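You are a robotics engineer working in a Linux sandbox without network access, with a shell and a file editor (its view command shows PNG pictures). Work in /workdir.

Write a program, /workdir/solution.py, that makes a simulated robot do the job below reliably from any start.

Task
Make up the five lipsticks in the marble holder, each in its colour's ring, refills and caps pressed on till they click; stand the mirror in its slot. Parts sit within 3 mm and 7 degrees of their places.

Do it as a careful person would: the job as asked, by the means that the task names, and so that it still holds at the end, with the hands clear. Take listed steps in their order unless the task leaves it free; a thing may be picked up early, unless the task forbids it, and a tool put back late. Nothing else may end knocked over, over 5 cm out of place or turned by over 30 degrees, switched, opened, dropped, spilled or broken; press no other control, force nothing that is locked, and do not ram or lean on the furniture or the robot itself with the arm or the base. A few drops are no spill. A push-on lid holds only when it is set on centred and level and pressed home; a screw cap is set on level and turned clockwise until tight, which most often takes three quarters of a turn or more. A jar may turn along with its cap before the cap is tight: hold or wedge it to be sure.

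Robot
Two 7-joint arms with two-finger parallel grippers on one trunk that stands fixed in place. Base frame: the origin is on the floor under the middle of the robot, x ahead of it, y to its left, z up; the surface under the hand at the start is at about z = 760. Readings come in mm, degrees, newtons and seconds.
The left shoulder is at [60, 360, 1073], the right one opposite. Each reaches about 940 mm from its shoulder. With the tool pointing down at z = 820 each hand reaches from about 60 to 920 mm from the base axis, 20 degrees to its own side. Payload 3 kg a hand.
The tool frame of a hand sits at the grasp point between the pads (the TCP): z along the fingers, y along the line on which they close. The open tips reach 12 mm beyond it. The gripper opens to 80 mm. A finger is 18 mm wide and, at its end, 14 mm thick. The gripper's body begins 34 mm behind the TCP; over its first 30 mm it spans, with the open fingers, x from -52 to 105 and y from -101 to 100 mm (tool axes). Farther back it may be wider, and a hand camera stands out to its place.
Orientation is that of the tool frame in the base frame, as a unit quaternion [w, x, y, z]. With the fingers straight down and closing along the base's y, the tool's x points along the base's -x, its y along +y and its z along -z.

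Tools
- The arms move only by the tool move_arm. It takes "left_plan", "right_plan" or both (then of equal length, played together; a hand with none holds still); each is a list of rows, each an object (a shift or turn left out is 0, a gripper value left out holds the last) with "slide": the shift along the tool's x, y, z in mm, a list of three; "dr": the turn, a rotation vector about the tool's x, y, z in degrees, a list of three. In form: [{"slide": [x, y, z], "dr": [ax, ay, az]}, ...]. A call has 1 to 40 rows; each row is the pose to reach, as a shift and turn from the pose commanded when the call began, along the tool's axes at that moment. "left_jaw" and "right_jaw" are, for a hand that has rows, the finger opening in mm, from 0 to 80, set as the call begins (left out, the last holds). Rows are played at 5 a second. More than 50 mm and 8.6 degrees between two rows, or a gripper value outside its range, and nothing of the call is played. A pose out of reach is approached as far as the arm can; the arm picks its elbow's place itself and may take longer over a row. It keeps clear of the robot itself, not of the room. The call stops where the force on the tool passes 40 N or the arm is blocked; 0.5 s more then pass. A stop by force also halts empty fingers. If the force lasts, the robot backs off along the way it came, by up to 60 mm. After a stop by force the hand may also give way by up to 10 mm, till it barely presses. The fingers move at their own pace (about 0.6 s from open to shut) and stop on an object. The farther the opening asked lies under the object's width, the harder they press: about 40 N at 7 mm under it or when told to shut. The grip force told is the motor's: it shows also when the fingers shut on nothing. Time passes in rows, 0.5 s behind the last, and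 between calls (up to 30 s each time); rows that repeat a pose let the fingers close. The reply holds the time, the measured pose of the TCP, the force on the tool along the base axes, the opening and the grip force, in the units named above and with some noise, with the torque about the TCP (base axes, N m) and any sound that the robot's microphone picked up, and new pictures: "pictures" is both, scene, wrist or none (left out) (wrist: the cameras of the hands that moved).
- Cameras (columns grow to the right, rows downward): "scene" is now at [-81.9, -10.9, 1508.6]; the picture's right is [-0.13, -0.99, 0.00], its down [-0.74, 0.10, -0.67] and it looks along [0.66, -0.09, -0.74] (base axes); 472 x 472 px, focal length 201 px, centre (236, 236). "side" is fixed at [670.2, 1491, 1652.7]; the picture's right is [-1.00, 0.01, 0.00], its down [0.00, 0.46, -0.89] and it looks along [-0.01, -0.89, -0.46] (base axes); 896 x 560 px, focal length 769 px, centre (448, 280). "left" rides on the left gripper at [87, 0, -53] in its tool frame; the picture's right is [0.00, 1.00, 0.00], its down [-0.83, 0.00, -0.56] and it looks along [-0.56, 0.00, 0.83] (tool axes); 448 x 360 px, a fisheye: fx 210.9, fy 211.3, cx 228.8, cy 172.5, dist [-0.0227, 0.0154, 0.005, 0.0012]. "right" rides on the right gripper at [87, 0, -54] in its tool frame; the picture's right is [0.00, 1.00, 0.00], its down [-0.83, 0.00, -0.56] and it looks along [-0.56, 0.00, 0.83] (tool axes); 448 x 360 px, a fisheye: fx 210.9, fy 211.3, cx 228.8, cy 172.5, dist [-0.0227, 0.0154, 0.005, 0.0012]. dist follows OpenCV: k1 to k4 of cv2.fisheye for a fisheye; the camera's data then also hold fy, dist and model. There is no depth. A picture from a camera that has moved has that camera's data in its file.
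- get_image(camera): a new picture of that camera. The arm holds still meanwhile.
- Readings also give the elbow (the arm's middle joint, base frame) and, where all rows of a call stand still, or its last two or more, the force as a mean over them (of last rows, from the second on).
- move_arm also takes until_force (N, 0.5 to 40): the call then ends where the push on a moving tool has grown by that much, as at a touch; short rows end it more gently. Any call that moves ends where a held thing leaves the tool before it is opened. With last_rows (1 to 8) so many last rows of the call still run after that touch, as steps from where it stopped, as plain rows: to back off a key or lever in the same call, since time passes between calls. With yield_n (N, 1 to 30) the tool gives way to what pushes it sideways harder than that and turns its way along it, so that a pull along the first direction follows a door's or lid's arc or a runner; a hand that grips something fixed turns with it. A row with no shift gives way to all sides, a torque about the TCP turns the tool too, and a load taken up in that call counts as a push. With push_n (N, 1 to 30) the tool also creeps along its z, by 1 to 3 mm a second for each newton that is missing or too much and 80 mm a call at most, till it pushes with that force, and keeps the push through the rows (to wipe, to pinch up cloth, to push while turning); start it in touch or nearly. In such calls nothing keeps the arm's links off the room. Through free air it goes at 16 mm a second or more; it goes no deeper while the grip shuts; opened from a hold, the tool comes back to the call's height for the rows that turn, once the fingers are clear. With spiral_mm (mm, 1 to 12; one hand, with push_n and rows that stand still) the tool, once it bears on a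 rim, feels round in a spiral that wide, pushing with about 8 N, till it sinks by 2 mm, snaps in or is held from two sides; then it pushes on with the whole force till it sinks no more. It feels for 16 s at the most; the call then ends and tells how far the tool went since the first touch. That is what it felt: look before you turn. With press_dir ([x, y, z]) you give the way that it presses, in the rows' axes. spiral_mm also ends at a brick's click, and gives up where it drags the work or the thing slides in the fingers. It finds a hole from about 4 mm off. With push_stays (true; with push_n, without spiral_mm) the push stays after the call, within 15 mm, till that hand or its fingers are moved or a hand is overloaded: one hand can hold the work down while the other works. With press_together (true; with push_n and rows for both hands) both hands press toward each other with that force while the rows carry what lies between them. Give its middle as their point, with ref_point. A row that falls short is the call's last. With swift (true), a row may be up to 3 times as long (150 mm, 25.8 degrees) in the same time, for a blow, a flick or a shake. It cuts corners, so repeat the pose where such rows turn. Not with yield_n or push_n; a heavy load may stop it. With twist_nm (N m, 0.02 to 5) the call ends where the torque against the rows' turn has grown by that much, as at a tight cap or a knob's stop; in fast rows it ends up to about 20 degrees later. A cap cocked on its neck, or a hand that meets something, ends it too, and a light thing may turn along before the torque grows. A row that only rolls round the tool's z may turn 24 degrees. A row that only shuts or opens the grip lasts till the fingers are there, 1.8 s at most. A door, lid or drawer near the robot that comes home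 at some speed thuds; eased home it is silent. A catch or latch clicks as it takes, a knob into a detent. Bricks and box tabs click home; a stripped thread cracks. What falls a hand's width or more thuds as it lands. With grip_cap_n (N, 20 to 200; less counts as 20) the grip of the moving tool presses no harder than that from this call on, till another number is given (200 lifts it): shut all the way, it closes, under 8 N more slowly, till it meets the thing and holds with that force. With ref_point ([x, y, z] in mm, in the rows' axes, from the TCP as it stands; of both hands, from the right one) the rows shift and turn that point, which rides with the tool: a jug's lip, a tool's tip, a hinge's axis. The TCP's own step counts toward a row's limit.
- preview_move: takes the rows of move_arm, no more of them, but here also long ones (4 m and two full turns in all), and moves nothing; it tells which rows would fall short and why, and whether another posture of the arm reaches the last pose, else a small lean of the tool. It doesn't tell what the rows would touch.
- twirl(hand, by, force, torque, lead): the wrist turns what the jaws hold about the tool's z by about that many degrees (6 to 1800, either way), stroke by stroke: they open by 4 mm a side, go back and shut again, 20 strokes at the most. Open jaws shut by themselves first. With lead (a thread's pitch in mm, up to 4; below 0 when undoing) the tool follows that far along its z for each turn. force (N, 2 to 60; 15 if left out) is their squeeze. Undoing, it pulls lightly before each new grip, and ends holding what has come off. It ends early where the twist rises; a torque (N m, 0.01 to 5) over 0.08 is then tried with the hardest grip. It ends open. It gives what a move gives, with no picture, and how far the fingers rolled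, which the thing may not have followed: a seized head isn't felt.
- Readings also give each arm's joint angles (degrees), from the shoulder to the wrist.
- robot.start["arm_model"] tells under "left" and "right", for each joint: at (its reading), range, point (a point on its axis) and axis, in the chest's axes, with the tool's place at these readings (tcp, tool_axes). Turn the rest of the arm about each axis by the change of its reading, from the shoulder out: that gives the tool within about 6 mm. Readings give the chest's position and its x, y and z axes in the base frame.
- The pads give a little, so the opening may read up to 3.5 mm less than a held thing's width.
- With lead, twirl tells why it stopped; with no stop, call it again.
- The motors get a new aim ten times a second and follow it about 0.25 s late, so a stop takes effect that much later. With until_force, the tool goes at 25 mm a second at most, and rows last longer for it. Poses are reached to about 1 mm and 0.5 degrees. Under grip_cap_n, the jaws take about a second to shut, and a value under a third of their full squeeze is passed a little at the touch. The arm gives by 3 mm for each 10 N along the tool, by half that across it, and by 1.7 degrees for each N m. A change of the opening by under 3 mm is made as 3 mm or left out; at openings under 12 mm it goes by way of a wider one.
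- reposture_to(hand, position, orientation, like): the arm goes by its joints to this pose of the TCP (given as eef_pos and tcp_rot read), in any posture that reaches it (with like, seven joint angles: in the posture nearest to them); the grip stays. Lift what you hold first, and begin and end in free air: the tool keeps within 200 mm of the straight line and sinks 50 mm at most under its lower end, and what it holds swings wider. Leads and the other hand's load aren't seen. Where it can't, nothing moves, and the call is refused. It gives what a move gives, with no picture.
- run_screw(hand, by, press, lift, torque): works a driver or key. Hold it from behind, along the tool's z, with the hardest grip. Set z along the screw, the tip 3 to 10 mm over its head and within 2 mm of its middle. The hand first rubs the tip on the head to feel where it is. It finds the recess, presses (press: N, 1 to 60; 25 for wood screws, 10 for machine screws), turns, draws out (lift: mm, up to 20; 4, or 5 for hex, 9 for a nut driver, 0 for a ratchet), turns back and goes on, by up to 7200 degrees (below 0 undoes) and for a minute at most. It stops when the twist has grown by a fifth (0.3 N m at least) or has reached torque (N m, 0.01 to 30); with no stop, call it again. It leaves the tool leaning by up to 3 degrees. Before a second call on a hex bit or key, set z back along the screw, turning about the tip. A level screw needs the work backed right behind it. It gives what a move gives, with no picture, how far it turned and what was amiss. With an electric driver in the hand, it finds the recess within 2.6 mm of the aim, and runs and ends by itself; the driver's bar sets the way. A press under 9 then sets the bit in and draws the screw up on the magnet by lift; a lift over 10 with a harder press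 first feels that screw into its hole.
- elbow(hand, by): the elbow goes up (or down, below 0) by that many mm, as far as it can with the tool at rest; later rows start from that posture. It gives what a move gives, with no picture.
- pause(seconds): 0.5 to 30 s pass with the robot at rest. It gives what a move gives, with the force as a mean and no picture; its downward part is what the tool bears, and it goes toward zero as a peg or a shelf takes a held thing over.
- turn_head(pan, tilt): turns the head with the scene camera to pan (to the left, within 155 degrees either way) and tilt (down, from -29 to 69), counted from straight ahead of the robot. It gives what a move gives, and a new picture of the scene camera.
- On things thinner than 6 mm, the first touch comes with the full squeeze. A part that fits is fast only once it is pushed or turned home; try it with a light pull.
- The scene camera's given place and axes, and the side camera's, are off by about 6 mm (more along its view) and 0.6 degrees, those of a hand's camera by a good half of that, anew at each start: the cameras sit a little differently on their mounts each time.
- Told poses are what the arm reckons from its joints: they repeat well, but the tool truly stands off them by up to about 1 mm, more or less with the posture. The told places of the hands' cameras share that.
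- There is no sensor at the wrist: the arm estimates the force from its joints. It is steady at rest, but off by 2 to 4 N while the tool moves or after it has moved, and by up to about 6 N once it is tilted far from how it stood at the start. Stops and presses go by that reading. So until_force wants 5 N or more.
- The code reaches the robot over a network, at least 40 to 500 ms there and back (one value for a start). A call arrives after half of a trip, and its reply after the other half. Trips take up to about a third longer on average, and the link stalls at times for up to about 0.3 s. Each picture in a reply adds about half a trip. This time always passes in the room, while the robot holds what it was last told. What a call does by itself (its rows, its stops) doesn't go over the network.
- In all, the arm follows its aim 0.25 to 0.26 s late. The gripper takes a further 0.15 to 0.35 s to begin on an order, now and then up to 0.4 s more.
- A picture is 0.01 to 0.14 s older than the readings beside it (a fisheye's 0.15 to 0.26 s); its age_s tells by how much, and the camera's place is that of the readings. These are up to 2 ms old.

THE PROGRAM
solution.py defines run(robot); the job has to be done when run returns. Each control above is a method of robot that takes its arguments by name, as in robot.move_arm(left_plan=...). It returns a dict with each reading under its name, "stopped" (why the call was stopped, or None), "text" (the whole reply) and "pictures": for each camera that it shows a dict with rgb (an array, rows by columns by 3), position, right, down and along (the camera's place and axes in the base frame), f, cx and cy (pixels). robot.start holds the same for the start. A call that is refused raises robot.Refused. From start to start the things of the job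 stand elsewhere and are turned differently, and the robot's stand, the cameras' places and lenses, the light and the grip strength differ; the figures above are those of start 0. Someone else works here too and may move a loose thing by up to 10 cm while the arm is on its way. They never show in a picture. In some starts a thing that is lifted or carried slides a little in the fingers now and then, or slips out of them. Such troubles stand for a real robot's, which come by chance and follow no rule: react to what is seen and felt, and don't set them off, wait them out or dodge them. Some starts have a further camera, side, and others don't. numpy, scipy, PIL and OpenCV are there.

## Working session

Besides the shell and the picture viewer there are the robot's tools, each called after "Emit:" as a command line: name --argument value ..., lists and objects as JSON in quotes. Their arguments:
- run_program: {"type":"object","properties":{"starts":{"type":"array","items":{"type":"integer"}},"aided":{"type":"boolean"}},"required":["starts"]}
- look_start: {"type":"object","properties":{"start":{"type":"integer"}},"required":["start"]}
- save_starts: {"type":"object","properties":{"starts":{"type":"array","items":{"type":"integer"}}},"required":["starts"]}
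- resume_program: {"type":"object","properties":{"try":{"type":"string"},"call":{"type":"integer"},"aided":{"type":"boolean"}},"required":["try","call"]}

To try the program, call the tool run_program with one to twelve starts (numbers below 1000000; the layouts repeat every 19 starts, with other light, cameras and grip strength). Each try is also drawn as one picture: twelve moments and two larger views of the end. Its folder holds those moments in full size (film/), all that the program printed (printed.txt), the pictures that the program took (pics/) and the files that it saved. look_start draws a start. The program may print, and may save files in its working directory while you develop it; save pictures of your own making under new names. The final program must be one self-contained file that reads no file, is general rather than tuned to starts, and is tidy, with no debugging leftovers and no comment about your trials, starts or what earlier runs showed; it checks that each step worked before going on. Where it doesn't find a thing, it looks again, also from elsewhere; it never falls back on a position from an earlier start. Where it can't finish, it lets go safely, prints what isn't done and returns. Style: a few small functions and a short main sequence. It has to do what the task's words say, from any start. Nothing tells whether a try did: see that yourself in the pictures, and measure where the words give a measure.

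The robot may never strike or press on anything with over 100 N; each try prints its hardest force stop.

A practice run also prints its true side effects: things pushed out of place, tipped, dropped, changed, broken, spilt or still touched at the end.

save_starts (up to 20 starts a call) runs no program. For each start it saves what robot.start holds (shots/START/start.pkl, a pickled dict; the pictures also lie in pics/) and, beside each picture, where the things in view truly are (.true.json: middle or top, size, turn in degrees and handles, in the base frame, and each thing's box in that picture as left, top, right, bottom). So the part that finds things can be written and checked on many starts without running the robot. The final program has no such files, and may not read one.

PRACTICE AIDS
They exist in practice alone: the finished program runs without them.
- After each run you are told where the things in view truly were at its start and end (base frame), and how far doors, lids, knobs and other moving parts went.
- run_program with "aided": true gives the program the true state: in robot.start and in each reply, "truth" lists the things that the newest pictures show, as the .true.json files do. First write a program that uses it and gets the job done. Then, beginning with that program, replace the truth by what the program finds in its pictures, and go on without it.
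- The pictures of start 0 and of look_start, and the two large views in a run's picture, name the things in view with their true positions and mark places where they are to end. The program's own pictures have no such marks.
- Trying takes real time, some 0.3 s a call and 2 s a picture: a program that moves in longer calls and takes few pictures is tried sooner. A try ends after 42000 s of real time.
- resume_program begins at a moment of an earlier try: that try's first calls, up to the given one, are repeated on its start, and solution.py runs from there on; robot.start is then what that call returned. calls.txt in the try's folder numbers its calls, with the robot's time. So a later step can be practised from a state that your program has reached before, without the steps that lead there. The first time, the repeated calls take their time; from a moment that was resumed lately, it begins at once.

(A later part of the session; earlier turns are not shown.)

```bash
cd /workdir && cat src/g_plan.py src/h_survey.py
```

```text
# ---------------------------------------------------------------- planning

def mirrored(points):
    return np.vstack([points, np.multiply(points, [1, -1, 1])])


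# The hand's outline in the tool frame; a finger's y counts from its pad.
FINGER = np.vstack([grid([-9, -4.5, 0, 4.5, 9], [0, 3.5, 7, 10.5, 14], [12]).reshape(-1, 3),
                    grid([-9, 9], [0, 7], [5, -2, -9, -17, -25]).reshape(-1, 3),
                    [(x, y, z) for x in (-9, 0, 9) for y, z in ((14, 6), (14, -1), (14, -8), (21, -16), (28, -25))]])
BODY = np.vstack([[(k * x, y, z) for x, z in ((0, -35), (7.5, -35), (15, -35), (19, -45), (23, -55), (30, -75))
                   for k in (-1, 1) if x or k > 0 for y in np.linspace(-101, 101, 27)],
                  grid([-52, -44, -36, -28], [-16, -8, 0, 8, 16], [-44]).reshape(-1, 3),
                  [(x, y, z) for x, z in ((40, -76), (50, -74), (57, -71), (63, -68), (69, -64), (75, -60), (84, -54), (93, -48),
                                          (99, -57), (105, -66), (96, -86), (-52, -64), (-52, -84)) for y in (-14, -7, 0, 7, 14)],
                  grid([-25, 25], [-101, 101], [-100]).reshape(-1, 3),
                  np.vstack([52 * CIRCLE[::3] - z * UP for z in range(107, 300, 30)])])
WRIST = np.vstack([68 * CIRCLE[::3] + z * UP for z in (-45, 0, 45)])
PAD = grid([-9, 9], [0], [-8, 12]).reshape(-1, 3)
TIP = grid([-9, 9], [0, 14], [12]).reshape(-1, 3)
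# The stretch of each part that takes a grip, and the height that parts the giving fingers from the taking ones.
GRIPS = {"case": (0, 30, 20), "refill": (9, 28, 18), "cap": (0, 54, 28)}
SKEWS = {"case": 35, "refill": 22, "cap": 50}  # how far from square the fingers may shut on a part just to move it
GOOD, FAIR, POOR = -3.0, -4.5, -8.0


@dataclass
class Plan:
    """What an arm is to do with a part: take it to go 'in', be 'passed' on or be 'moved', or have it 'pushed'."""
    arm: Arm
    part: Part
    use: str
    score: float
    position: np.ndarray = None
    axes: np.ndarray = None
    opening: float = 0.0
    row: np.ndarray = None
    stroke: np.ndarray = None


def in_base(positions, axes, local):
    return positions[..., None, :] + local @ np.swapaxes(axes, -1, -2)


def fingers(openings):
    return mirrored(FINGER) + np.multiply.outer(openings, mirrored(0 * FINGER + [0, 0.5, 0]))


def body_room(scene, arm, positions, axes):
    """For each pose, the room left around the gripper's body, its camera and the wrist."""
    points = in_base(positions, axes, BODY)
    joint = positions - 210 * axes[..., 2]
    wrist = (joint + 88 * unit(at_level(arm.shoulder - joint, 0)))[..., None, :] + WRIST
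    known = np.minimum(scene.gap(points), points[..., 2] - TRAY_FLOOR)
    unknown = scene.clutter_gap(np.concatenate([points, wrist], -2)).min(-1) - 2
    return np.minimum(known.min(-1) - 0.3 * np.maximum(2 - known, 0).sum(-1), unknown) - 3


def finger_room(scene, positions, axes, openings):
    points = in_base(positions, axes, fingers(openings))
    floor = points[..., 2] - floor_at(scene.trays.values(), positions)[..., None]
    return np.minimum.reduce([scene.gap(points), scene.clutter_gap(points) + 3, floor + 0.7]).min(-1)


def risk(room):
    return 4 * np.exp(-np.maximum(room, 0)) + 8 * np.maximum(-room, 0)


def grasp_poses(part, rows):
    """Tool poses for rows of: spin about the part's axis, pitch from along it, height on it, offset across it, skew."""
    first = unit(np.cross(part.axis, [0, 1, 0] if abs(part.axis[2]) > 0.9 else UP))
    spun = np.column_stack([first, np.cross(part.axis, first), part.axis]) @ turn(rows[:, :1] * UP)
    axes = spun @ turn(rows[:, 1:2] * [0, 1, 0]) @ attitude(0) @ turn(rows[:, 4:5] * UP)
    return part.point(rows[:, 2]) + rows[:, 3:4] * spun[..., 0], axes


def width_between(part, positions, axes):
    """The opening at which the pads first touch the part."""
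    skin = np.vstack([np.linspace(*np.split(rims, 2), 9).reshape(-1, 3) for rims in outline(part, 0)])
    local = (skin - positions[:, None]) @ axes
    return 2 * np.maximum((abs(local[..., 1]) * ramp(abs(local[..., 0]), 16, 11)).max(-1), part.radius)


def reaching_pitch(scene, arm, part):
    """The slant in the fingers that a part needs for this arm to reach its place with the hand leaning."""
    return np.clip(0.35 * arm.overreach(scene.seat(part.kind, part.colour).centre + 60 * UP, attitude(0)), 0, 20)


def posture_score(scene, arm, part, positions, axes):
    """How well these poses at a part suit the arm; those that failed there before count less."""
    lean = np.degrees(np.arccos(np.clip(-axes[:, 2, 2], -1, 1)))
    twist = abs(arm.wrist_turn(part.centre, bearing(-axes[..., 0].T))[1])
    excess = [lean - 32, twist + 0.8 * lean - 150, arm.overreach(positions, axes) / 10]
    repeats = sum(np.einsum("nij,ij->n", axes, other) > 2.94 for spot, other in scene.tried
                  if np.linalg.norm(spot - part.centre) < 8)
    return -(lean / 25) ** 2 - (twist / 170) ** 4 - 2.5 * repeats - 2 * np.maximum(excess, 0).sum(0)


def grip_score(scene, arm, part, use, rows):
    """How good these grips are in free air."""
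    positions, axes = grasp_poses(part, rows)
    low, high, split = GRIPS[part.kind]
    line = (part.point(np.arange(low + 0.5, high)) - positions[:, None]) @ axes
    bite = ramp(np.minimum(9 - abs(line[..., 0]), 10 - abs(line[..., 2] - 2)), -2, 4).sum(-1)
    pad = (in_base(positions, axes, PAD) - part.point(0)) @ part.axis
    skew = np.degrees(np.arcsin(np.minimum(abs(axes[..., 1] @ part.axis), 1)))
    if part.kind != "refill":
        skew = np.minimum(skew, 30 + 2 * (90 - skew))  # from end to end
    lowest = in_base(positions, axes, mirrored(TIP + [0, part.radius, 0]))[..., 2].min(-1)
    excess = [10 * (1.5 - bite), skew - SKEWS[part.kind], floor_at(scene.trays.values(), part.centre) - lowest,
              abs(line[..., 1].mean(-1)) - (0 if part.kind == "refill" else 6) - 3]
    if use == "in":
        excess += [abs(rows[:, 1]) - 24, 5 * (abs(rows[:, 3]) - 0.5), 5 * (split - pad.min(-1)), 5 * (5 - bite),
                   reaching_pitch(scene, arm, part) - abs(rows[:, 1])]
    if use == "passed":
        excess += [rows[:, 1] + 88, -160 - rows[:, 1], 5 * (pad.max(-1) - split + 1), 5 * (3.5 - bite)]
    return posture_score(scene, arm, part, positions, axes) + 1.5 * np.log(np.clip(bite, 0.1, 12) / 12) \
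        - (skew / SKEWS[part.kind]) ** 2 - 2 * np.maximum(excess, 0).sum(0)


def room_score(scene, arm, part, positions, axes, play):
    """How clear of other things the hand stays as it comes to these grips, with some play a side, and shuts."""
    others, width = scene.without(part), width_between(part, positions, axes)
    opening = np.minimum(width + 2 * np.clip(play, 1, 6), 80)
    near = np.minimum.reduce([finger_room(others, positions, axes, width)] +
                             [finger_room(others, positions - back * axes[..., 2], axes, opening) for back in (0, 8, 18)])
    wide = np.minimum(*(body_room(scene, arm, positions - back * axes[..., 2], axes) for back in (0, 20)))
    return -risk(near / 1.3) - risk(wide / 4) - risk((opening - width) / 2.6) - 0.01 * abs(width + 2 * play - opening)


def plan_grasp(scene, arm, part, use, like=None):
    """The best grasp of a part for a use, or the best one near an earlier grasp."""
    def score(rows):
        rows = rows * free
        return grip_score(scene, arm, part, use, rows) + room_score(scene, arm, part, *grasp_poses(part, rows), rows[:, 5])
    pitch, offset = {"in": ((-24, 24), 0.5), "passed": ((-160, -88), 14), "moved": ((-180, 180), 14)}[use]
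    free = np.array([1, 1, 1, 1, use == "moved", 1])
    rows = free * np.random.default_rng(0).uniform([0, pitch[0], -5, -offset, -95, 1.5],
                                                   [360, pitch[1], part.length + 5, offset, 95, 5], (120000, 6))
    axes = grasp_poses(part, rows)[1]
    alike = np.einsum("nij,ij->n", axes, like.axes) > 2.8 if like else True
    rows = rows[np.argsort(~((axes[:, 2, 2] < -0.82) & alike), kind="stable")[:600 if like else 10000]]
    rows = rows[np.argsort(grip_score(scene, arm, part, use, rows) < -7, kind="stable")[:700 if use == "moved" else 300]]
    starts = [*rows[np.argsort(-score(rows))[:4]], *([like.row] if like else [])]
    row, best = max((refine(score, start, [5, 4, 2, min(offset, 1.5), 5, 0.7], 10, 20) for start in starts), key=lambda fit: fit[1])
    positions, axes = grasp_poses(part, free * row[None])
    opening = width_between(part, positions, axes)[0] + 2 * np.clip(row[5], 1, 6)
    return Plan(arm, part, use, best, positions[0], axes[0], opening, free * row)


def ease(scene, arm, part):
    """What a lying part's place costs a plain grasp across its middle; nil for a good place."""
    leans = [25 * k * part.axis for k in (-1, 0, 1)] + [12 * k * np.cross(UP, part.axis) for k in (-1, 1)]
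    axes = np.array([attitude(bearing(part.axis) + flip, lean) for flip in (0, 180) for lean in leans])
    positions = part.point(np.mean(GRIPS[part.kind][:2])) - 9 * axes[..., 2]
    scores = posture_score(scene, arm, part, positions, axes) + room_score(scene, arm, part, positions, axes, 5)
    return min(scores.max() + 1.5, 0)


def push_poses(part, way, rows):
    """Tool poses and openings for a push with the leading edge of one fingertip.

    The rows hold two leans, the yaw, the edge's place above the axis, behind and beside the part,
    and the opening, whose sign tells the finger.
    """
    sliding = abs(way @ part.axis) > 0.5
    middle, extent = (part.centre, part.length / 2) if sliding else (part.point(np.mean(GRIPS[part.kind][:2])), part.radius)
    axes = turn(rows[:, :3] * [1, 1, 0]) @ turn(rows[:, 2:3] * UP) @ attitude(0)
    openings = np.clip(abs(rows[:, 6]), 0, 80)
    corners = (TIP + np.multiply.outer(openings, [[0, 0.5, 0]])) * np.where(rows[:, 6:, None] < 0, [1, -1, 1], 1)
    corners = corners @ np.swapaxes(axes, 1, 2)
    lead = corners @ way - (corners @ way).max(1, keepdims=True)
    weights = np.exp(lead / 2)[..., None]
    edges = (corners * weights).sum(1) / weights.sum(1)
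    edges += np.outer((corners @ way).max(1) - edges @ way, way)
    spots = middle + rows[:, 3:4] * UP - (extent + rows[:, 4:5]) * way + rows[:, 5:6] * np.cross(UP, way)
    return spots - edges, axes, openings


def push_score(scene, arm, part, way, length, rows):
    positions, axes, openings = push_poses(part, way, rows)
    others, sliding = scene.without(part), abs(way @ part.axis) > 0.5
    stops = [positions + t * way for t in np.linspace(0, length + 3, 2 + int(length / 14))]
    near = np.minimum.reduce([finger_room(others, stop, axes, openings) for stop in stops]
                             + [part.gap(in_base(positions + z * UP, axes, fingers(openings))).min(-1) for z in (0, 5, 10)])
    wide = np.minimum.reduce([body_room(scene, arm, stop, axes) for stop in stops[::-2] + stops[:1]])
    skew = np.sin(2 * np.radians(rows[:, 2] - bearing(way))) ** 2
    excess = [rows[:, 3] - (0.25 if sliding else 0.6) * part.radius, abs(rows[:, 5]) - 0.2 * part.radius, 1 - rows[:, 4]]
    return posture_score(scene, arm, part, positions, axes) - risk(near / 1.3) - risk(wide / 4) \
        - 1.5 * np.maximum(excess, 0).sum(0) - 0.05 * rows[:, 4] - (1.2 if sliding else 0.5) * skew


def plan_stroke(scene, arm, part, way, length):
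    """The best way to push a lying part so far."""
    def score(rows):
        return push_score(scene, arm, part, way, length, rows)
    rows = np.random.default_rng(0).uniform([-30, -30, 0, 0, 3, 0, -95], [30, 30, 360, 4, 6, 0, 95], (2000, 7))
    rows[:, :2] *= np.linspace(0, 1, len(rows))[:, None] ** 0.3
    positions, axes, _ = push_poses(part, way, rows)
    rough = posture_score(scene, arm, part, positions, axes)
    for position, keep in ((positions, 500), (positions + length * way, 200)):
        best = np.argsort(-rough)[:3 * keep]
        rough[best] -= risk(body_room(scene, arm, position[best], axes[best]) / 6) - 99
    rows = rows[np.argsort(-rough)[:200]]
    row, best = max((refine(score, start, [5, 5, 8, 1.2, 1, 1, 10], 10, 20) for start in rows[np.argsort(-score(rows))[:4]]),
                    key=lambda fit: fit[1])
    positions, axes, openings = push_poses(part, way, row[None])
    return Plan(arm, part, "pushed", best, positions[0], axes[0], openings[0], row, (length + row[4]) * way)


def free_pushes(scene, part, ways):
    """Each push along these ways that runs the part into nothing and not toward the table's edge."""
    def room(points):
        return np.minimum(others.gap(points), scene.clutter_gap(points) + 6).min()
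    others, points = scene.without(part), np.vstack(outline(part, 0))
    front = min(min(tray[0] for tray in scene.trays.values()) - TRAY_HALF[0] - 15, part.centre[0] - 4)
    for way in ways:
        for length in (12, 20, 30, 42, 56, 72, 90):
            swept = points + np.multiply.outer(np.arange(3, length + 4, 3), way)[:, None]
            if room(swept) < min(room(points), 0.5) - 1.5 or (part.centre + length * way)[0] < front:
                break
            yield way, length, replace(part, centre=part.centre + length * way)


def plan_push(scene, arm, part, ways):
    """The best push that brings a lying part to where it can be grasped."""
    best = Plan(arm, part, "pushed", -np.inf)
    options = [(ease(scene.without(part), arm, moved) - length / 80, way, length)
               for way, length, moved in free_pushes(scene, part, ways)]
    for way in ways:
        after, _, length = max((o for o in options if o[1] is way), key=lambda o: o[0], default=(-np.inf, way, 0))
        if after > max(best.score, POOR):
            plan = plan_stroke(scene, arm, part, way, length)
            best = max(best, replace(plan, score=plan.score + after), key=lambda plan: plan.score)
    return best


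def plan_pushes(scene, arm, part):
    """The best push along or across a lying part's axis, or the first of two if one won't do."""
    ways = list(heading(bearing(part.axis) + np.array([90, 270, 0, 180, 20, -20, 160, 200])))
    best, spent = plan_push(scene, arm, part, ways), None
    for way, length, moved in free_pushes(scene, part, ways):
        if best.score < FAIR and way is not spent:
            first = plan_stroke(scene, arm, part, way, length)
            if first.score < max(best.score, 2 * POOR):
                spent = way
            else:
                second = plan_push(scene.without(part), arm, moved, [w for w in ways[:4] if abs(w @ way) < 0.5])
                best = max(best, replace(first, score=first.score + min(second.score + 1, 0) - length / 80), key=lambda plan: plan.score)
    return best


def plan_clearing(scene, arms, part, neighbour):
    """Move a neighbour out of a part's way."""
    plan = plan_grasp(scene, arms[scene.side_of(neighbour.centre)], neighbour, "moved")
    after = plan_grasp(scene.without(neighbour), arms[scene.side_of(part.centre)], part, "moved").score
    return replace(plan, score=plan.score + np.clip(after + 2.5, -4, 0))


def plan_seating(scene, arm):
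    """The hand's pose that holds its part in its place in the holder."""
    held, yaws = arm.held, np.arange(-180, 180, 5.0)
    axes = np.array([attitude(yaw) for yaw in yaws]) @ turn([0, np.degrees(np.arctan2(held.axis[0], -held.axis[2])), 0])
    positions = scene.seat(held.kind, held.colour).centre - axes @ held.centre
    askew = abs((yaws - scene.holder[2] + 90) % 180 - 90)
    twist = abs(arm.wrist_turn(positions[0], yaws)[1])
    cost = askew / 20 + np.maximum(askew - 45, 0) + twist / 100 + np.maximum(twist - 130, 0) \
        + np.maximum(arm.overreach(positions + 60 * UP, axes), 0) / 5
    return positions[cost.argmin()], axes[cost.argmin()]


def plan_rest(scene, arm):
    """The hand's pose that sets the held part down on a tray, clear of all and good to take from there."""
    held, tray, rng = arm.held, scene.trays[arm.side], np.random.default_rng(0)
    pitch = np.degrees(np.arctan2(held.axis[0], -held.axis[2]))
    lean = turn([0, (pitch + 45) % 90 - 45, 0])
    options = []
    for x, y, yaw in rng.uniform([-60, -90, -180], [60, 90, 180], (250, 3)):
        axes = attitude(yaw) @ lean
        axis = axes @ held.axis
        part = replace(held, centre=place(tray, [[x, y, TRAY_FLOOR + half_height(held.kind, axis[2])]])[0], axis=axis)
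        position = part.centre - axes @ held.centre
        room = min(scene.gap(np.vstack(outline(part, 10))).min(), body_room(scene, arm, position, axes),
                   finger_room(scene, position + 3 * UP, axes, arm.opening + 12))
        twist = max(abs(arm.wrist_turn(position, a)[1]) for a in (yaw, yaw if abs(axis[2]) > 0.7 else bearing(axis)))
        apart = min([np.linalg.norm(other.centre - part.centre) for other in scene.parts] + [80])
        options.append((min(room, 4) - max(twist - 120, arm.overreach(position, axes), 0) + apart / 30 - np.hypot(x, y) / 100,
                        part, position, axes))
    options = sorted(options, key=lambda o: -o[0])[:8]
    use = "in" if options[0][1].axis[2] > 0.9 else "passed"
    return max(options, key=lambda o: o[0] + plan_grasp(scene, arm, o[1], use).score)[2:]


def options(scene, arms, parts):
    """Plans for these parts, in rounds from the most to the least direct."""
    jobs = [(arms[scene.side_of(part.centre)], part) for part in parts]
    yield (plan_grasp(scene, arm, part, "in" if part.axis[2] > 0.9 else "passed") for arm, part in jobs)
    yield (plan_grasp(scene, arm, part, "moved") for arm, part in jobs)
    yield (plan_clearing(scene, arms, part, other) for part in parts for other in scene.parts
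           if other is not part and np.linalg.norm(other.centre - part.centre) < 70)
    yield (plan_pushes(scene, arm, part) for arm, part in jobs if abs(part.axis[2]) < 0.7)


def choose(scene, arms, kind):
    """The plan for the next part of a kind: the first that is good, else the best of the first round with a fair one."""
    parts = [part for colour, part in scene.identify(kind).items() if colour in scene.due(kind)]
    if not parts:
        raise Trouble(f"no {kind} shows")
    best = None
    for plans in options(scene, arms, parts):
        for plan in plans:
            dbg('  option', str(plan.part), plan.use, plan.score)
            if plan.score > GOOD:
                return plan
            best = plan if best is None or plan.score > best.score else best
        if best.score > FAIR:
            break
    return best


# ---------------------------------------------------------------- getting about and looking

TRANSIT, HIGH = 920.0, 1080.0
LOOKOUTS = [(540, 0, 1040), (430, 100, 1080), (650, 60, 1080)]
# Views as a shift from the holder (y toward the arm's side), a height and a yaw.
RING_VIEWS = [(0, 0, 990, 0), (0, 0, 890, 30), (0, 0, 890, -50), (0, 0, 890, -130)]
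TRAY_VIEWS = [(60, 150, 980, -170), (60, 330, 1040, -170), (20, 270, 1000, -90), (70, 250, 980, 0),
              (70, 430, 1070, 0), (-40, 330, 1040, 0), (-40, 150, 980, 0), (0, 0, 990, 0)]


def clear_height(scene, arm, poses, least):
    """The lowest height at which the hand stays well clear of other things in all these poses."""
    positions, axes = (np.array(column) for column in zip(*poses))
    for z in np.arange(least, HIGH, 20):
        tips = in_base(at_level(positions, z), axes, mirrored(grid([0], [0, 50], [12, 45]).reshape(-1, 3)))
        room = min(scene.clutter_gap(tips).min() - 5, scene.gap(tips + 15 * UP).min())
        if min(body_room(scene, arm, at_level(positions, z), axes).min(), room) > 9:
            return z
    return HIGH


def travel(scene, arm, position, axes, **options):
    """Go up, across and down to a pose, or to the lowest clear place above it."""
    least = max(position[2], arm.has_mirror * (TRANSIT + 30))
    position = at_height(position, clear_height(scene, arm, [(position, axes)], least))
    way = [arm.pose, *arm.path(arm.pose, (position, axes), 25)]
    near = np.linalg.norm((position - arm.position)[:2]) < 15 and angle_between(arm.axes, axes) < 10
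    across = np.linalg.norm((position - arm.position)[:2]) > 40 or arm.held
    z = 0 if near else clear_height(scene, arm, way, TRANSIT if across else 900)
    if arm.position[2] < z - 5:
        arm.go(at_height(arm.position, z))
    if position[2] < z - 5:
        arm.go(at_height(position, z), axes)
    arm.go(position, axes, **options)


def look_from(scene, arm, position, axes):
    travel(scene, arm, arm.within_reach(position, axes), axes, jaw=None if arm.held or arm.has_mirror else 80, hold=2, pictures="wrist")
    return arm.view()


def park(scene, arm):
    """Take the hand out of the other one's way."""
    spot = np.array([min(scene.middle[0], 600) - 20, arm.sign * max(arm.sign * scene.middle[1] + 330, 300), HIGH])
    if np.linalg.norm(arm.position - spot) > 50:
        travel(scene, arm, spot, attitude(-90 * arm.sign))
        if not arm.held:
            arm.untwist()


def tour(scene, arm, stops):
    poses = [(at_height(scene.middle, z) + [x, arm.sign * y, 0], attitude(arm.sign * yaw)) for x, y, z, yaw in stops]
    return [arm.look(arm.within_reach(position, axes), axes) for position, axes in poses]


def find_holder(scene, arm):
    """Search for the holder from above."""
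    views = []
    for spot in LOOKOUTS:
        arm.go(at_height(arm.position, max(arm.position[2], 1040)))
        views.append(arm.look(np.multiply(spot, [1, arm.sign, 1.0]), attitude(0)))
        holder, score = search_holder(views)
        dbg('search holder', holder, score)
        if score > 0.45:
            scene.holder = holder
            return
    raise Trouble("the holder doesn't show")


def calibrate_eye(scene, arm):
    """Learn how the arm's camera sits and how it sees white."""
    for _ in range(3):
        find_holder(scene, arm)
        scene.middle = scene.holder
        views = tour(scene, arm, RING_VIEWS)
        holder, misfit = calibrate(arm.eye, views, scene.holder)
        dbg('calibrated', holder, misfit, arm.eye.mount)
        if misfit < 0.5:
            arm.eye.white = marble_white(views[1:], holder)
            scene.holder, _ = calibrate(arm.eye, [View(view.picture, arm.eye, 80) for view in views], holder)
            return
        arm.eye.mount = np.zeros(6)
    raise Trouble(f"the {arm.side} camera can't be calibrated")


def survey(scene, arm, reach=130):
    """Find anew the tray on the arm's side, the parts within reach of its rim, the mirror and all else."""
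    arm.go(at_height(arm.position, max(arm.position[2], 980)), jaw=80)
    views = tour(scene, arm, TRAY_VIEWS)
    arm.go(at_height(arm.position, 1040))
    park(scene, arm)
    cells = grid(np.arange(250, 900, CELL), scene.middle[1] + np.sort(arm.sign * np.arange(0, 620, CELL)), [0])[:, :, 0]
    tray, score = search_tray(views, cells)
    dbg('tray', tray, score)
    if score > 0.3:
        scene.trays[arm.side] = tray
    mirror, score = search_mirror(views, cells)
    dbg('mirror', mirror, score)
    if score > 0.25:
        scene.mirror = mirror
    scene.hide_fixtures(views)
    scene.parts = [part for part in scene.parts if scene.side_of(part.centre) != arm.side]
    scene.parts += find_parts(views, cells, depth_in(tray, cells) > -reach, [tray])
    scene.stands[arm.side] = search_stands(views, tray)
    scene.map_clutter(views, arm.sign)
    for p in scene.parts:
        if scene.side_of(p.centre) == arm.side: dbg('   ', str(p), p.centre, p.axis, p.quality, p.chroma)


def look_twice(scene, arm, position, axes):
    """Two views of what lies under a pose: one with the hand turned aside, the last one from the pose itself."""
    yaw = yaw_and_lean(axes)[0]
    aside = yaw - 80 * np.sign(arm.wrist_turn(position, yaw)[1] + 1e-6)
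    return [look_from(scene, arm, at_height(position, max(position[2], 900)), attitude(aside)),
            look_from(scene, arm, position, axes)]


def sight_part(scene, views, part):
    """Renew the pose of a loose part from close views."""
    scene.hide_fixtures(views)
    for other in scene.parts:
        if other is not part:
            hide_part(views, other)
    rough = Patch(views, part.colour, part.centre, 2.0, 42).fit_resting(part, scene.trays.values(), 3)
    found = Patch(views, part.colour, rough.centre, 1.1).fit(rough, scene.trays.values())
    dbg('sight', str(part), found.centre, found.axis, 'moved', found.centre - part.centre, 'q', part.quality, found.quality)
    if found.quality < 0.28:
        raise Trouble(f"the {part} isn't where it was")
    part.centre, part.axis = found.centre, found.axis


def sight_holder(scene, arm, goal):
    """Renew the holder's pose from above the pose that goal gives for it."""
    for _ in range(3):
        position, axes = goal()
        views = look_twice(scene, arm, at_height(position, TRANSIT), axes)
        for name in scene.placed:
            hide_part(views, scene.seat(*name), 1.5)
        holder, score = fit_holder(views, scene.holder)
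        dbg('holder', holder, holder - scene.holder, score)
        if score > 0.45:
            scene.holder = holder
            return
        find_holder(scene, arm)
    raise Trouble("the holder doesn't show clearly")


def sight_held(arm):
    """Renew the pose of the held part, which may have slid, from the hand's last picture."""
    part, view = arm.load, View(arm.reply["pictures"][arm.side], arm.eye, arm.opening)
    patch = Patch([view], part.colour, part.centre, 0.9, least=0)
    found = patch.fit_free(part, np.array([part.axis, arm.axes[:, 1]]), np.zeros((0, 3)))
    free = patch.fit_free(found, np.eye(3), arm.axes.T[:1])
    dbg('held', arm.held.centre, arm.held.axis, 'slid', (found.centre - part.centre) @ arm.axes, found.quality, 'free', (free.centre - part.centre) @ arm.axes, (free.axis - part.axis) @ arm.axes, free.quality)
    note('held', arm)
    if found.quality > 0.3:
        arm.held.centre = arm.held.centre + ((found.centre - part.centre) @ part.axis) * arm.held.axis
```

```bash
cd /workdir && cat src/i_job.py
```

```text
# ---------------------------------------------------------------- picking and passing

def hover_over(plan):
    return at_height(plan.position - 30 * plan.axes[:, 2], max(plan.position[2] + 85, 875)), plan.axes


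def feel_to(arm, position, slack, step=5):
    """Go on gently to a position; true if the hand comes that near to it before it meets something."""
    return arm.move(position, step=step, until_force=7) or np.linalg.norm(arm.position - position) < slack


def rise(arm, back=0):
    """Draw the hand back along its fingers, then straight up."""
    if back:
        arm.shift(-back * arm.axes[:, 2], 8)
    arm.move(at_height(arm.position, max(arm.position[2], TRANSIT)), step=20)


def holds(arm, part, slack=1.5):
    return -3.2 < arm.opening - 2 * part.radius < slack


def check_load(arm):
    if not holds(arm, arm.held, 40):
        raise Trouble(f"the {arm.held} slipped")


def reach_down(arm, position, axes, opening, way=-UP):
    """Bring the fingers down to a pose, for the last stretch along a way, or back off where they meet something."""
    near = position - 22 * way
    arm.go(at_height(near, min(arm.position[2], near[2] + 50)), axes, step=12, hold=1, jaw=opening)
    if not (feel_to(arm, near, 1) and feel_to(arm, position, 3, 2.5)):
        rise(arm, 8)
        raise Trouble("the fingers met something")


def approach(scene, plan):
    """Look closely at the part, plan anew for where it really is and bring the fingers there."""
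    arm, part, before = plan.arm, plan.part, plan.part.centre
    sight_part(scene, look_twice(scene, arm, *hover_over(plan)), part)
    if plan.use == "pushed":
        plan = replace(plan, position=plan.position + part.centre - before)
        plan.score = min(plan.score, -np.linalg.norm(part.centre - before))
    else:
        plan = plan_grasp(scene, arm, part, plan.use, plan)
    dbg('grasp', plan.row, plan.score, plan.position, *yaw_and_lean(plan.axes), plan.opening)
    scene.tried.append((part.centre, plan.axes))
    if plan.score < POOR:
        raise Trouble(f"there is no room for the fingers at the {part}")
    if angle_between(arm.axes, plan.axes) > 5:
        travel(scene, arm, *hover_over(plan))
    if not arm.reaches((plan.position, plan.axes)):
        raise Trouble(f"the {part} can't be reached that way")
    reach_down(arm, plan.position, plan.axes, plan.opening, -UP if plan.use == "pushed" else plan.axes[:, 2])
    return plan


def pick(scene, plan):
    """Take a part and lift it."""
    arm, part, plan = plan.arm, plan.part, approach(scene, plan)
    arm.set_jaw(0)
    if not holds(arm, part, 40 if plan.use == "moved" else 1.5):
        arm.set_jaw(plan.opening)
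        rise(arm, 22)
        raise Trouble(f"the fingers missed the {part}")
    arm.held = arm.centred(part)
    scene.parts.remove(part)
    rise(arm, 22)
    check_load(arm)


def push(scene, plan):
    """Push a lying part to where it can be grasped."""
    arm, plan = plan.arm, approach(scene, plan)
    feel_to(arm, arm.position + plan.stroke, 0, 2.5)
    arm.shift(-3 * unit(plan.stroke), 3)
    rise(arm)
    survey(scene, arm)


def sight_load(giver, taker, part):
    """The part in the giver's fingers as the taker's camera sees it from two sides."""
    spot, lean = part.point(part.length + 45), lean_of(-part.axis)
    views = [taker.look(spot, attitude(yaw, lean), 80) for yaw in (-90 * taker.sign, 0)]
    for view, finger in itertools.product(views, np.split(in_base(*giver.pose, fingers(giver.opening - 2)), 2)):
        hide(view, finger)
    found = Patch(views, part.colour, part.centre, 1.0, least=0).fit_free(part, np.eye(3), np.cross([giver.axes[:, 1]], part.axis))
    dbg('in giver', (found.centre - part.centre) @ giver.axes, (found.axis - part.axis) @ giver.axes, found.quality)
    note('giver', giver)
    if found.quality < 0.25:
        raise Trouble(f"the {part} doesn't show in the fingers")
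    giver.held = found.carried(giver.pose, TOOL)
    return found


def pass_over(scene, giver, taker):
    """Hand a part that is held by its lower end to the other hand, which takes it along its axis."""
    lean = np.degrees(np.arccos(-giver.held.axis[2])) / 2
    spot = at_height(scene.middle * [1, 0.5, 1], 880 + 101 * np.sin(np.radians(lean)) - 35 * np.cos(np.radians(lean)))
    travel(scene, giver, spot, attitude(90 * taker.sign, (0, taker.sign * lean)))
    check_load(giver)
    part = giver.load
    travel(scene, taker, part.point(part.length + 110), attitude(-90 * taker.sign, lean_of(-part.axis)))
    part = sight_load(giver, taker, part)
    pad_top = ((in_base(*giver.pose, PAD) - part.point(0)) @ part.axis).max()
    tips = max(GRIPS[part.kind][2], pad_top + 1.5)
    if tips > GRIPS[part.kind][1] - 4:
        raise Trouble(f"the {part} sits too deep in the fingers")
    pitch = reaching_pitch(scene, taker, part)
    position = part.point(tips + 12 + 9 * np.sin(np.radians(pitch)))
    axes = attitude(0, lean_of(-part.axis)) @ turn([0, pitch, 0])
    taker.go(position + 45 * part.axis, axes, step=12, hold=1, jaw=2 * part.radius + 9)
    taker.move(position + 30 * part.axis, axes, step=8)
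    arrived = feel_to(taker, position, 2, 4)
    if arrived:
        taker.set_jaw(0)
    if not (arrived and holds(taker, part)):
        taker.set_jaw(2 * part.radius + 9)
        taker.shift(70 * part.axis, 10)
        raise Trouble(f"the {taker.side} hand didn't get the {part}")
    taker.held, giver.held = taker.centred(part), None
    giver.set_jaw(2 * part.radius + 16)
    giver.shift(-70 * giver.axes[:, 2], 15)
    park(scene, giver)


def put_down(scene, arm):
    """Set the held part down at a clear place on a tray."""
    position, axes = plan_rest(scene, arm)
    travel(scene, arm, at_height(position, TRANSIT), axes)
    arm.go(position + 55 * UP, axes, step=12)
    if feel_to(arm, position + 6 * UP, 1):
        feel_to(arm, position - 3 * UP, 1, 1)
    scene.parts.append(arm.load)
    arm.set_jaw(arm.opening + 10)
    arm.held = None
    rise(arm, 22)


# ---------------------------------------------------------------- fitting

TAPS = sorted(grid(np.arange(-3, 4), np.arange(-2, 3), [0]).reshape(-1, 3) * 0.9, key=lambda t: np.hypot(t[0], 1.5 * t[1]))[:25]


def lower_into(arm, home, axes, depth):
    """Lower what the hand holds by the last depth to its home pose, tapping around where it meets a rim."""
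    for z in (20, 13, 6):
        arm.go(home + (depth + z) * UP, axes, step=10)
    for tap in TAPS[1:]:
        arm.move(at_height(arm.position, home[2] - 5), step=1.5, until_force=7)
        dbg('tap', (arm.position - home) @ axes * [1, 1, -1], arm.force, arm.opening)
        if arm.opening < 3 or arm.position[2] < home[2] - 4:
            break
        if arm.position[2] < home[2] + 4.5:
            return
        aside = at_level(home + axes @ tap - arm.position, 0)
        arm.shift(6 * UP, 3)
        arm.shift(aside)
    arm.shift((depth + 20) * UP, 6)
    raise Trouble("it doesn't go in")


def press(arm):
    """Press down in steps until a click is heard, the force gets large or the fingers slide."""
    start, pressed = arm.position[2], 0
    while not arm.clicked and arm.force[2] < 30 and arm.position[2] > start - 4 and pressed < 20:
        arm.shift(-2.5 * UP, 1.5, hold=2)
        pressed += 2.5
    dbg('pressed', pressed, arm.position[2] - start, arm.force, arm.clicked)
    arm.shift(max(pressed - start + arm.position[2], 0) * UP, 4)
    return arm.clicked


def press_from_above(scene, arm, seat):
    """Press a cap home by its top, or a refill by its sleeve's shoulder, with the fingertips."""
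    top, opening = (28, 13.5) if seat.kind == "refill" else (seat.length, 0)
    arm.shift((seat.point(top)[2] + 18 - arm.position[2]) * UP, 6)
    arm.set_jaw(opening)
    arm.shift(-10 * UP, 1.5, until_force=7)
    return press(arm)


def insert(scene, arm):
    """Put the held part into its place in the holder and press it home."""
    held = arm.held
    arm.lift_elbow()
    sight_holder(scene, arm, lambda: plan_seating(scene, arm))
    check_load(arm)
    sight_held(arm)
    arm.clicked, seat = False, scene.seat(held.kind, held.colour)
    lower_into(arm, *plan_seating(scene, arm), {"case": 18, "refill": 10, "cap": 48}[held.kind])
    home = held.kind == "case" or press(arm)
    arm.set_jaw(arm.opening + 9)
    arm.held = None
    home = home or press_from_above(scene, arm, seat)
    rise(arm)
    view = arm.look(jaw=80)
    note('seated', arm, holder=scene.holder, placed=scene.placed + [(held.kind, held.colour)])
    dbg('seated', str(seat), home)
    scene.placed.append((held.kind, held.colour))
    if not home:
        print(f"The {seat} is in its place but didn't click.")


def mirror_grasp(arm, frame, point, z):
    yaw = min(frame[2] + np.array([0, 180]), key=lambda yaw: abs(arm.wrist_turn(point, yaw)[1]))
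    return at_height(point, z), attitude(yaw)


def take_mirror(scene, arm):
    views = look_twice(scene, arm, *mirror_grasp(arm, scene.mirror, scene.mirror, TRANSIT))
    mirror, score = fit_mirror(views, scene.mirror)
    dbg('mirror', mirror, mirror - scene.mirror, score)
    note('mirror', arm, mirror=mirror)
    if score < 0.2:
        raise Trouble("the mirror isn't where it was")
    reach_down(arm, *mirror_grasp(arm, mirror, mirror, TRAY_FLOOR + 77), 20)
    arm.set_jaw(0)
    if not 2.5 < arm.opening < 7:
        arm.set_jaw(20)
        raise Trouble("the fingers missed the mirror")
    arm.has_mirror, scene.mirror = True, None
    arm.shift(25 * UP, 4)


def stand_mirror(scene, arm):
    def goal():
        return mirror_grasp(arm, scene.holder, place(scene.holder, [[0, SLOT_ROW, 0]])[0], HOLE_FLOOR + 77)
    sight_holder(scene, arm, goal)
    note('mirror held', arm)
    lower_into(arm, *goal(), 18)
    arm.set_jaw(16)
    arm.has_mirror = False
    rise(arm)
    arm.look(jaw=80)
    note('mirror placed', arm, holder=scene.holder)


# ---------------------------------------------------------------- the job

def fit_next(scene, arms, kind):
    plan = choose(scene, arms, kind)
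    arm, other = plan.arm, arms["left" if plan.arm.side == "right" else "right"]
    dbg('==', str(plan.part), plan.use, arm.side, plan.score, plan.stroke)
    snapshot(scene, arms)
    if plan.score < POOR:
        raise Trouble(f"there is no room for the fingers at the {plan.part}")
    park(scene, other)
    if plan.use == "pushed":
        return push(scene, plan)
    pick(scene, plan)
    if plan.use == "moved":
        put_down(scene, arm)
    elif plan.use == "passed":
        pass_over(scene, arm, other)
        insert(scene, other)
    else:
        insert(scene, arm)


def recover(scene, arms):
    """Empty both hands and look at everything anew."""
    for arm in sorted(arms.values(), key=lambda arm: arm.held is not None):
        rise(arm)
        if arm.held and arm.opening > 6:
            put_down(scene, arm)
        arm.held = None
        park(scene, arm)
    for arm in arms.values():
        survey(scene, arm, 200)


def run(robot):
    scene, arms = Scene(), {side: Arm(robot, side) for side in ("left", "right")}
    for arm in arms.values():
        arm.go(at_height(arm.position, HIGH))
        arm.go(np.array([480, 330 * arm.sign, HIGH]), attitude(0))
    for arm in arms.values():
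        calibrate_eye(scene, arm)
        survey(scene, arm)
    troubles = steps = 0
    for kind in PROFILES:
        while scene.due(kind) and troubles < 6 and steps < 40:
            try:
                steps += 1
                fit_next(scene, arms, kind)
            except Trouble as trouble:
                dbg('TROUBLE', trouble)
                troubles += 1
                recover(scene, arms)
    print(len(scene.placed), 'placed', troubles, 'troubles')
    arm = arms[scene.side_of(scene.mirror)]
    park(scene, arms["left"])
    take_mirror(scene, arm)
    stand_mirror(scene, arm)
    park(scene, arm)
```

```bash
cd /workdir; cat lg2.py; cat lg.sh; cat t_dump.py; ls runs | tail -12; ls runs/019_start6; cat tmp_main.py; cat harness.py | head -80
```

```text
import sys,re
for name in sys.argv[1:]:
    print('---',name); row=''
    for l in open(f'runs/{name}/log.txt'):
        l=re.sub(r'\s+',' ',l.strip()).replace('[ ','[').replace(' ]',']')
        if l.startswith('=='): print(row); w=l.split(); row=f'{w[1][:3]} {w[2][:3]} {w[3][:4]} {w[4][0]} {w[5]}'
        elif l.startswith('in giver'): row+=' G'+l[9:l.index(']')+1]+l.split()[-1]
        elif l.startswith('held'): row+=' H'+l[l.index('slid')+5:].replace('free ','')
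        elif l.startswith('tap'): row+=' t'+l[4:l.index(']')+1]
        elif l.startswith('pressed'): w=l.split(); row+=' P'+w[1]+'/'+w[2]+w[-1][0]
        elif l.startswith('TROUBLE'): row+=' !'+l[8:50]
        elif l.startswith('mirror') and l.count('[')==2: print(row); row=l
    print(row)
#!/bin/sh
# short log of a try: lg.sh 016_start6
grep -v '^  #\|^  File\|^    \|^  option\|^snapshot\|^search\|^calibrated\|^tray' runs/$1/log.txt | cut -c1-${2:-170}
import pickle,sys,geo,cv2,numpy as np
d=pickle.load(open(f'runs/{sys.argv[1]}/dump.pkl','rb'))
idx=list(map(int,sys.argv[2:]))
ims=[]
for i in idx:
    im=d['pics'][i]['rgb'].copy(); cv2.putText(im,str(i),(3,15),0,.6,(0,255,0),2); ims.append(im)
geo.save(ims,'v/a.png',4 if len(ims)>4 else len(ims))
016_start15
016_start2
016_start6
016_start9
017_start6
018_start6
019_start1
019_start15
019_start18
019_start2
019_start6
019_start9
calls.txt
dump.pkl
film
film.png
log.txt
pics
printed.txt
solution.py


def restore(robot, name, index):
    import pickle
    state = pickle.load(open(f'/workdir/runs/{name}/dump.pkl', 'rb'))['state']
    scene, arms = Scene(), {side: Arm(robot, side) for side in ("left", "right")}
    vars(scene).update(state['scenes'][index])
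    scene.parts = [Part(**p) for p in scene.parts]
    scene.heights = scene.heights.astype(float)
    solid = LEVELS[:, None, None] - TABLE <= np.where(scene.heights > 150, 285, scene.heights)
    scene.clutter = ndimage.distance_transform_edt(~solid, [8, 4, 4]) - ndimage.distance_transform_edt(solid, [8, 4, 4])
    for side, arm in arms.items():
        arm.eye.mount, arm.eye.white = state[side]
    return scene, arms


def run(robot):
    scene, arms = restore(robot, '016_start6', 0)
    arm = arms['left']
    def near(x, y): return min(scene.parts, key=lambda p: np.hypot(p.centre[0] - x, p.centre[1] - y))
    refill, cap, out = near(617, 210), near(582, 254), near(666, 113)
    def trial(part, angle, length, quarter, row, step):
        way = heading(bearing(part.axis) + angle)
        positions, axes, opening = push_poses(part, way, quarter, False, np.array([row], float))
        position, axes = positions[0], axes[0]
        if abs(arm.wrist_turn(position, yaw_and_lean(axes)[0])[1]) > 130:
            positions, axes, opening = push_poses(part, way, quarter + 2, False, np.array([row], float))
            position, axes = positions[0], axes[0]
        travel(scene, arm, at_height(position, 880), axes)
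        reach_down(arm, position, axes, opening)
        arm.shift((length + row[4]) * way, step, hold=2)
        arm.shift(-3 * way, 3)
        rise(arm)
        before, axis = part.centre.copy(), part.axis.copy()
        views = look_twice(scene, arm, at_height(part.centre + length * way, 900), axes)
        scene.hide_fixtures(views)
        for o in scene.parts:
            if o is not part: hide_part(views, o)
        cells = at_height(before, 0) + grid(*[np.arange(-120, 120, CELL)] * 2, [0])[:, :, 0]
        found = [p for p in find_parts(views, cells, cells[..., 0] > 0, scene.trays.values()) if p.kind == part.kind]
        p = max(found, key=lambda p: p.quality)
        part.centre, part.axis = p.centre, p.axis
        dbg('PUSH', str(part), 'angle', angle, 'len', length, 'quarter', quarter, row, 'step', step, '-> along', (p.centre - before) @ way, 'aside', (p.centre - before) @ np.cross(UP, way),
            'turned', (bearing(p.axis) - bearing(axis) + 180) % 360 - 180, 'q', p.quality)
    brown = near(564, 117)
    for args in [(refill, 90, 15, 0, [0, 0, 0, 0, 4, 0], 2.5),
                 (refill, 270, 45, 0, [0, 0, 30, 3, 8, 0], 1.5),
                 (refill, 0, 40, 0, [0, 0, 0, -1, 4, 0], 2.5),
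                 (refill, 180, 30, 0, [0, 0, 20, -1, 6, 0], 2.5),
                 (refill, 0, 30, 0, [0, 0, 35, -1, 8, 0], 2.5),
                 (cap, 0, 30, 0, [0, 0, 0, -1, 4, 0], 2.5),
                 (cap, 180, 30, 0, [0, 0, 25, -1, 7, 0], 2.5),
                 (cap, 90, 15, 0, [0, 0, 0, 0, 4, 0], 2.5),
                 (out, 0, 30, 0, [0, 0, 0, -1, 4, 0], 4),
                 (out, 180, 30, 0, [0, 0, 35, -1, 8, 0], 4),
                 (out, 270, 15, 0, [0, 0, 0, 7.5, 4, 0], 1.5)]:
        try: trial(*args)
        except Exception as e: dbg('FAILED', str(args[0]), args[1:], repr(e))
from sol import *
from mos import data
import time,pickle,sys,geo
np.set_printoptions(suppress=True,linewidth=200)
def dump(name): return pickle.load(open(f'runs/{name}/dump.pkl','rb'))
def views_of(s,side):
    d=dump(f'{13 if s<10 else 14:03d}_start{s}'); eye=Eye(); eye.mount,eye.white,H=d['state'][side]
    P=[p for p in d['pics'] if p['side']==side][-11:]
    return [View(p,eye,p['opening']) for p in P[:1]+P[4:]],H,data(s)['truth']
def cam(v): return dict(v.picture,position=v.origin,right=v.axes[0],down=v.axes[1],along=v.axes[2])
def starts(): return list(map(int,sys.argv[1:])) or range(19)
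```

View /workdir/start0/pics/000_side.png

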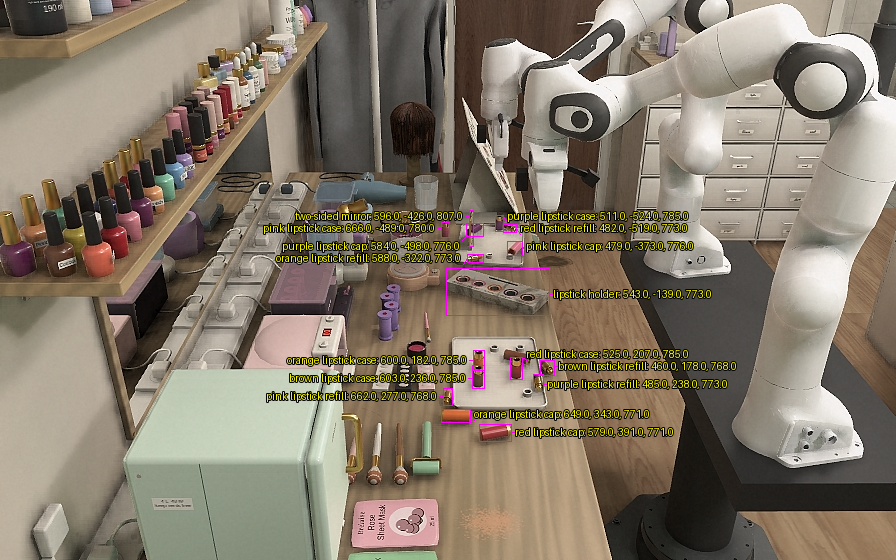

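```bash
cd /workdir && grep -n '^==\|TROUBLE\|^tap\|^held\|^seated' runs/019_start1/log.txt | cut -c1-200 | head -90
```

```text
64:== red case in left -0.71 None
82:held [ 0.56 -0.   12.  ] [-0.  0. -1.] slid [0.   0.7  1.09] 0.78 free [0.29 0.66 1.05] [-0.02 -0.    0.  ] 0.78
87:tap [-0.54  0.2  -0.79] [-2.5  0.3  1.3] 20.6
91:seated red case True
93:== pink case in right -0.95 None
113:held [ 0.22 -0.   11.4 ] [-0. -0. -1.] slid [-0.   -0.26 -0.08] 0.84 free [-1.06 -0.28  0.72] [-0. -0.  0.] 0.85
118:tap [-0.56 -0.12  0.38] [ 0.9 -0.2  1.4] 20.8
122:seated pink case True
124:== orange case in left -0.71 None
144:held [ 0.27  0.   11.1 ] [ 0.  0. -1.] slid [-0.01  0.5   1.59] 0.88 free [1.22 0.38 1.17] [-0.05 -0.    0.  ] 0.87
149:tap [-0.74  0.07 -1.49] [-1.  -0.1  0.7] 20.8
153:seated orange case True
155:== purple case in right -1.9 None
174:held [-1.11  0.   13.35] [ 0.08  0.   -1.  ] slid [-0.05  0.02  0.71] 0.79 free [-0.32  0.03  0.82] [ 0.03 -0.    0.  ] 0.8
179:tap [-1.06 -0.45 -0.83] [0.1 1.3 1.8] 20.8
183:seated purple case True
185:== brown case in left -0.69 None
203:TROUBLE the left hand was stopped: stopped in row 8 (left hand): the held thing left the tool; the commanded pose is now the measured one
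245:== brown case in left -0.69 None
263:held [ 0.01  0.   11.  ] [ 0. -0. -1.] slid [  0.09  51.64 -23.08] 0.0 free [  0.57  51.27 -21.62] [-0.15  0.    0.01] 0.0
268:tap [ 0.28  0.26 -1.2 ] [-1.5  0.5  0.7] 21.6
272:seated brown case True
278:== purple refill passed left -4.49 None
292:TROUBLE the fingers met something
338:== purple refill passed left -3.93 None
368:held [ 0.88 -0.    7.39] [ 0. -0. -1.] slid [-0.01 -0.85  2.95] 0.87 free [-5.36 -0.36  6.6 ] [-0.08 -0.    0.  ] 0.89
373:tap [-0.85  0.39  0.06] [-0.7  1.1  2.6] 15.2
382:seated purple refill True
391:== red refill moved right -3.11 None
417:== red refill passed right -2.6 None
451:held [ 0.01 -0.    7.18] [-0.  0. -1.] slid [ 0.   -0.06  1.25] 0.89 free [-0.02  0.15  1.74] [-0.07  0.    0.  ] 0.87
456:tap [-0.43  0.45 -0.64] [-2.3  0.3  1.6] 15.2
465:seated red refill True
472:== pink refill moved left -4.14 None
495:== pink refill passed left -1.47 None
524:held [-0.18  0.    6.24] [ 0.  0. -1.] slid [-0.01 -0.36  4.35] 0.91 free [ 3.11 -0.5   4.64] [-0.36 -0.    0.07] 0.79
529:tap [-1.22 -0.64  0.51] [-0.9  0.2  3. ] 15.2
539:seated pink refill True
545:== brown case moved left -4.24 None
576:== brown refill pushed left -1.63 [-41.24 -14.65   0.  ]
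613:== brown refill moved left -1.61 None
638:== brown refill passed left -1.35 None
667:held [0.11 0.   9.19] [-0.  0. -1.] slid [-0.   -0.87 -0.02] 0.67 free [-6.08 -0.48  4.28] [-0.01  0.    0.  ] 0.68
672:tap [ 0.54  0.15 -4.27] [-0.4  1.1  1.7] 15.2
674:TROUBLE it doesn't go in
722:== brown refill in right -0.96 None
741:held [-1.33  0.    6.93] [ 0.07  0.   -1.  ] slid [-0.06 -1.05  0.84] 0.66 free [-6.01 -0.28  4.91] [-0.03  0.   -0.  ] 0.69
746:tap [-0.24  0.32 -5.23] [0.2 1.9 0.7] 15.2
748:TROUBLE it doesn't go in
798:== brown refill in right -1.07 None
816:held [-0.1   0.    7.92] [ 0.08 -0.   -1.  ] slid [-0.07 -0.61  0.85] 0.73 free [-6.4  -0.28  5.41] [-0.05 -0.   -0.  ] 0.76
821:tap [-0.79 -0.26 -4.31] [-0.9  0.3  1.3] 15.2
823:TROUBLE it doesn't go in
873:== brown refill in right -0.93 None
891:held [ 0.14 -0.    7.7 ] [-0.  0. -1.] slid [ 0.  -0.9  0.3] 0.7 free [-2.21 -0.73  1.68] [ 0.02 -0.    0.  ] 0.73
896:tap [ 0.18  0.37 -5.2 ] [0.2 0.6 1.8] 15.2
898:TROUBLE it doesn't go in
961:tap [-0.44 -0.14 -0.5 ] [1.1 0.5 1.6] 5.0
```

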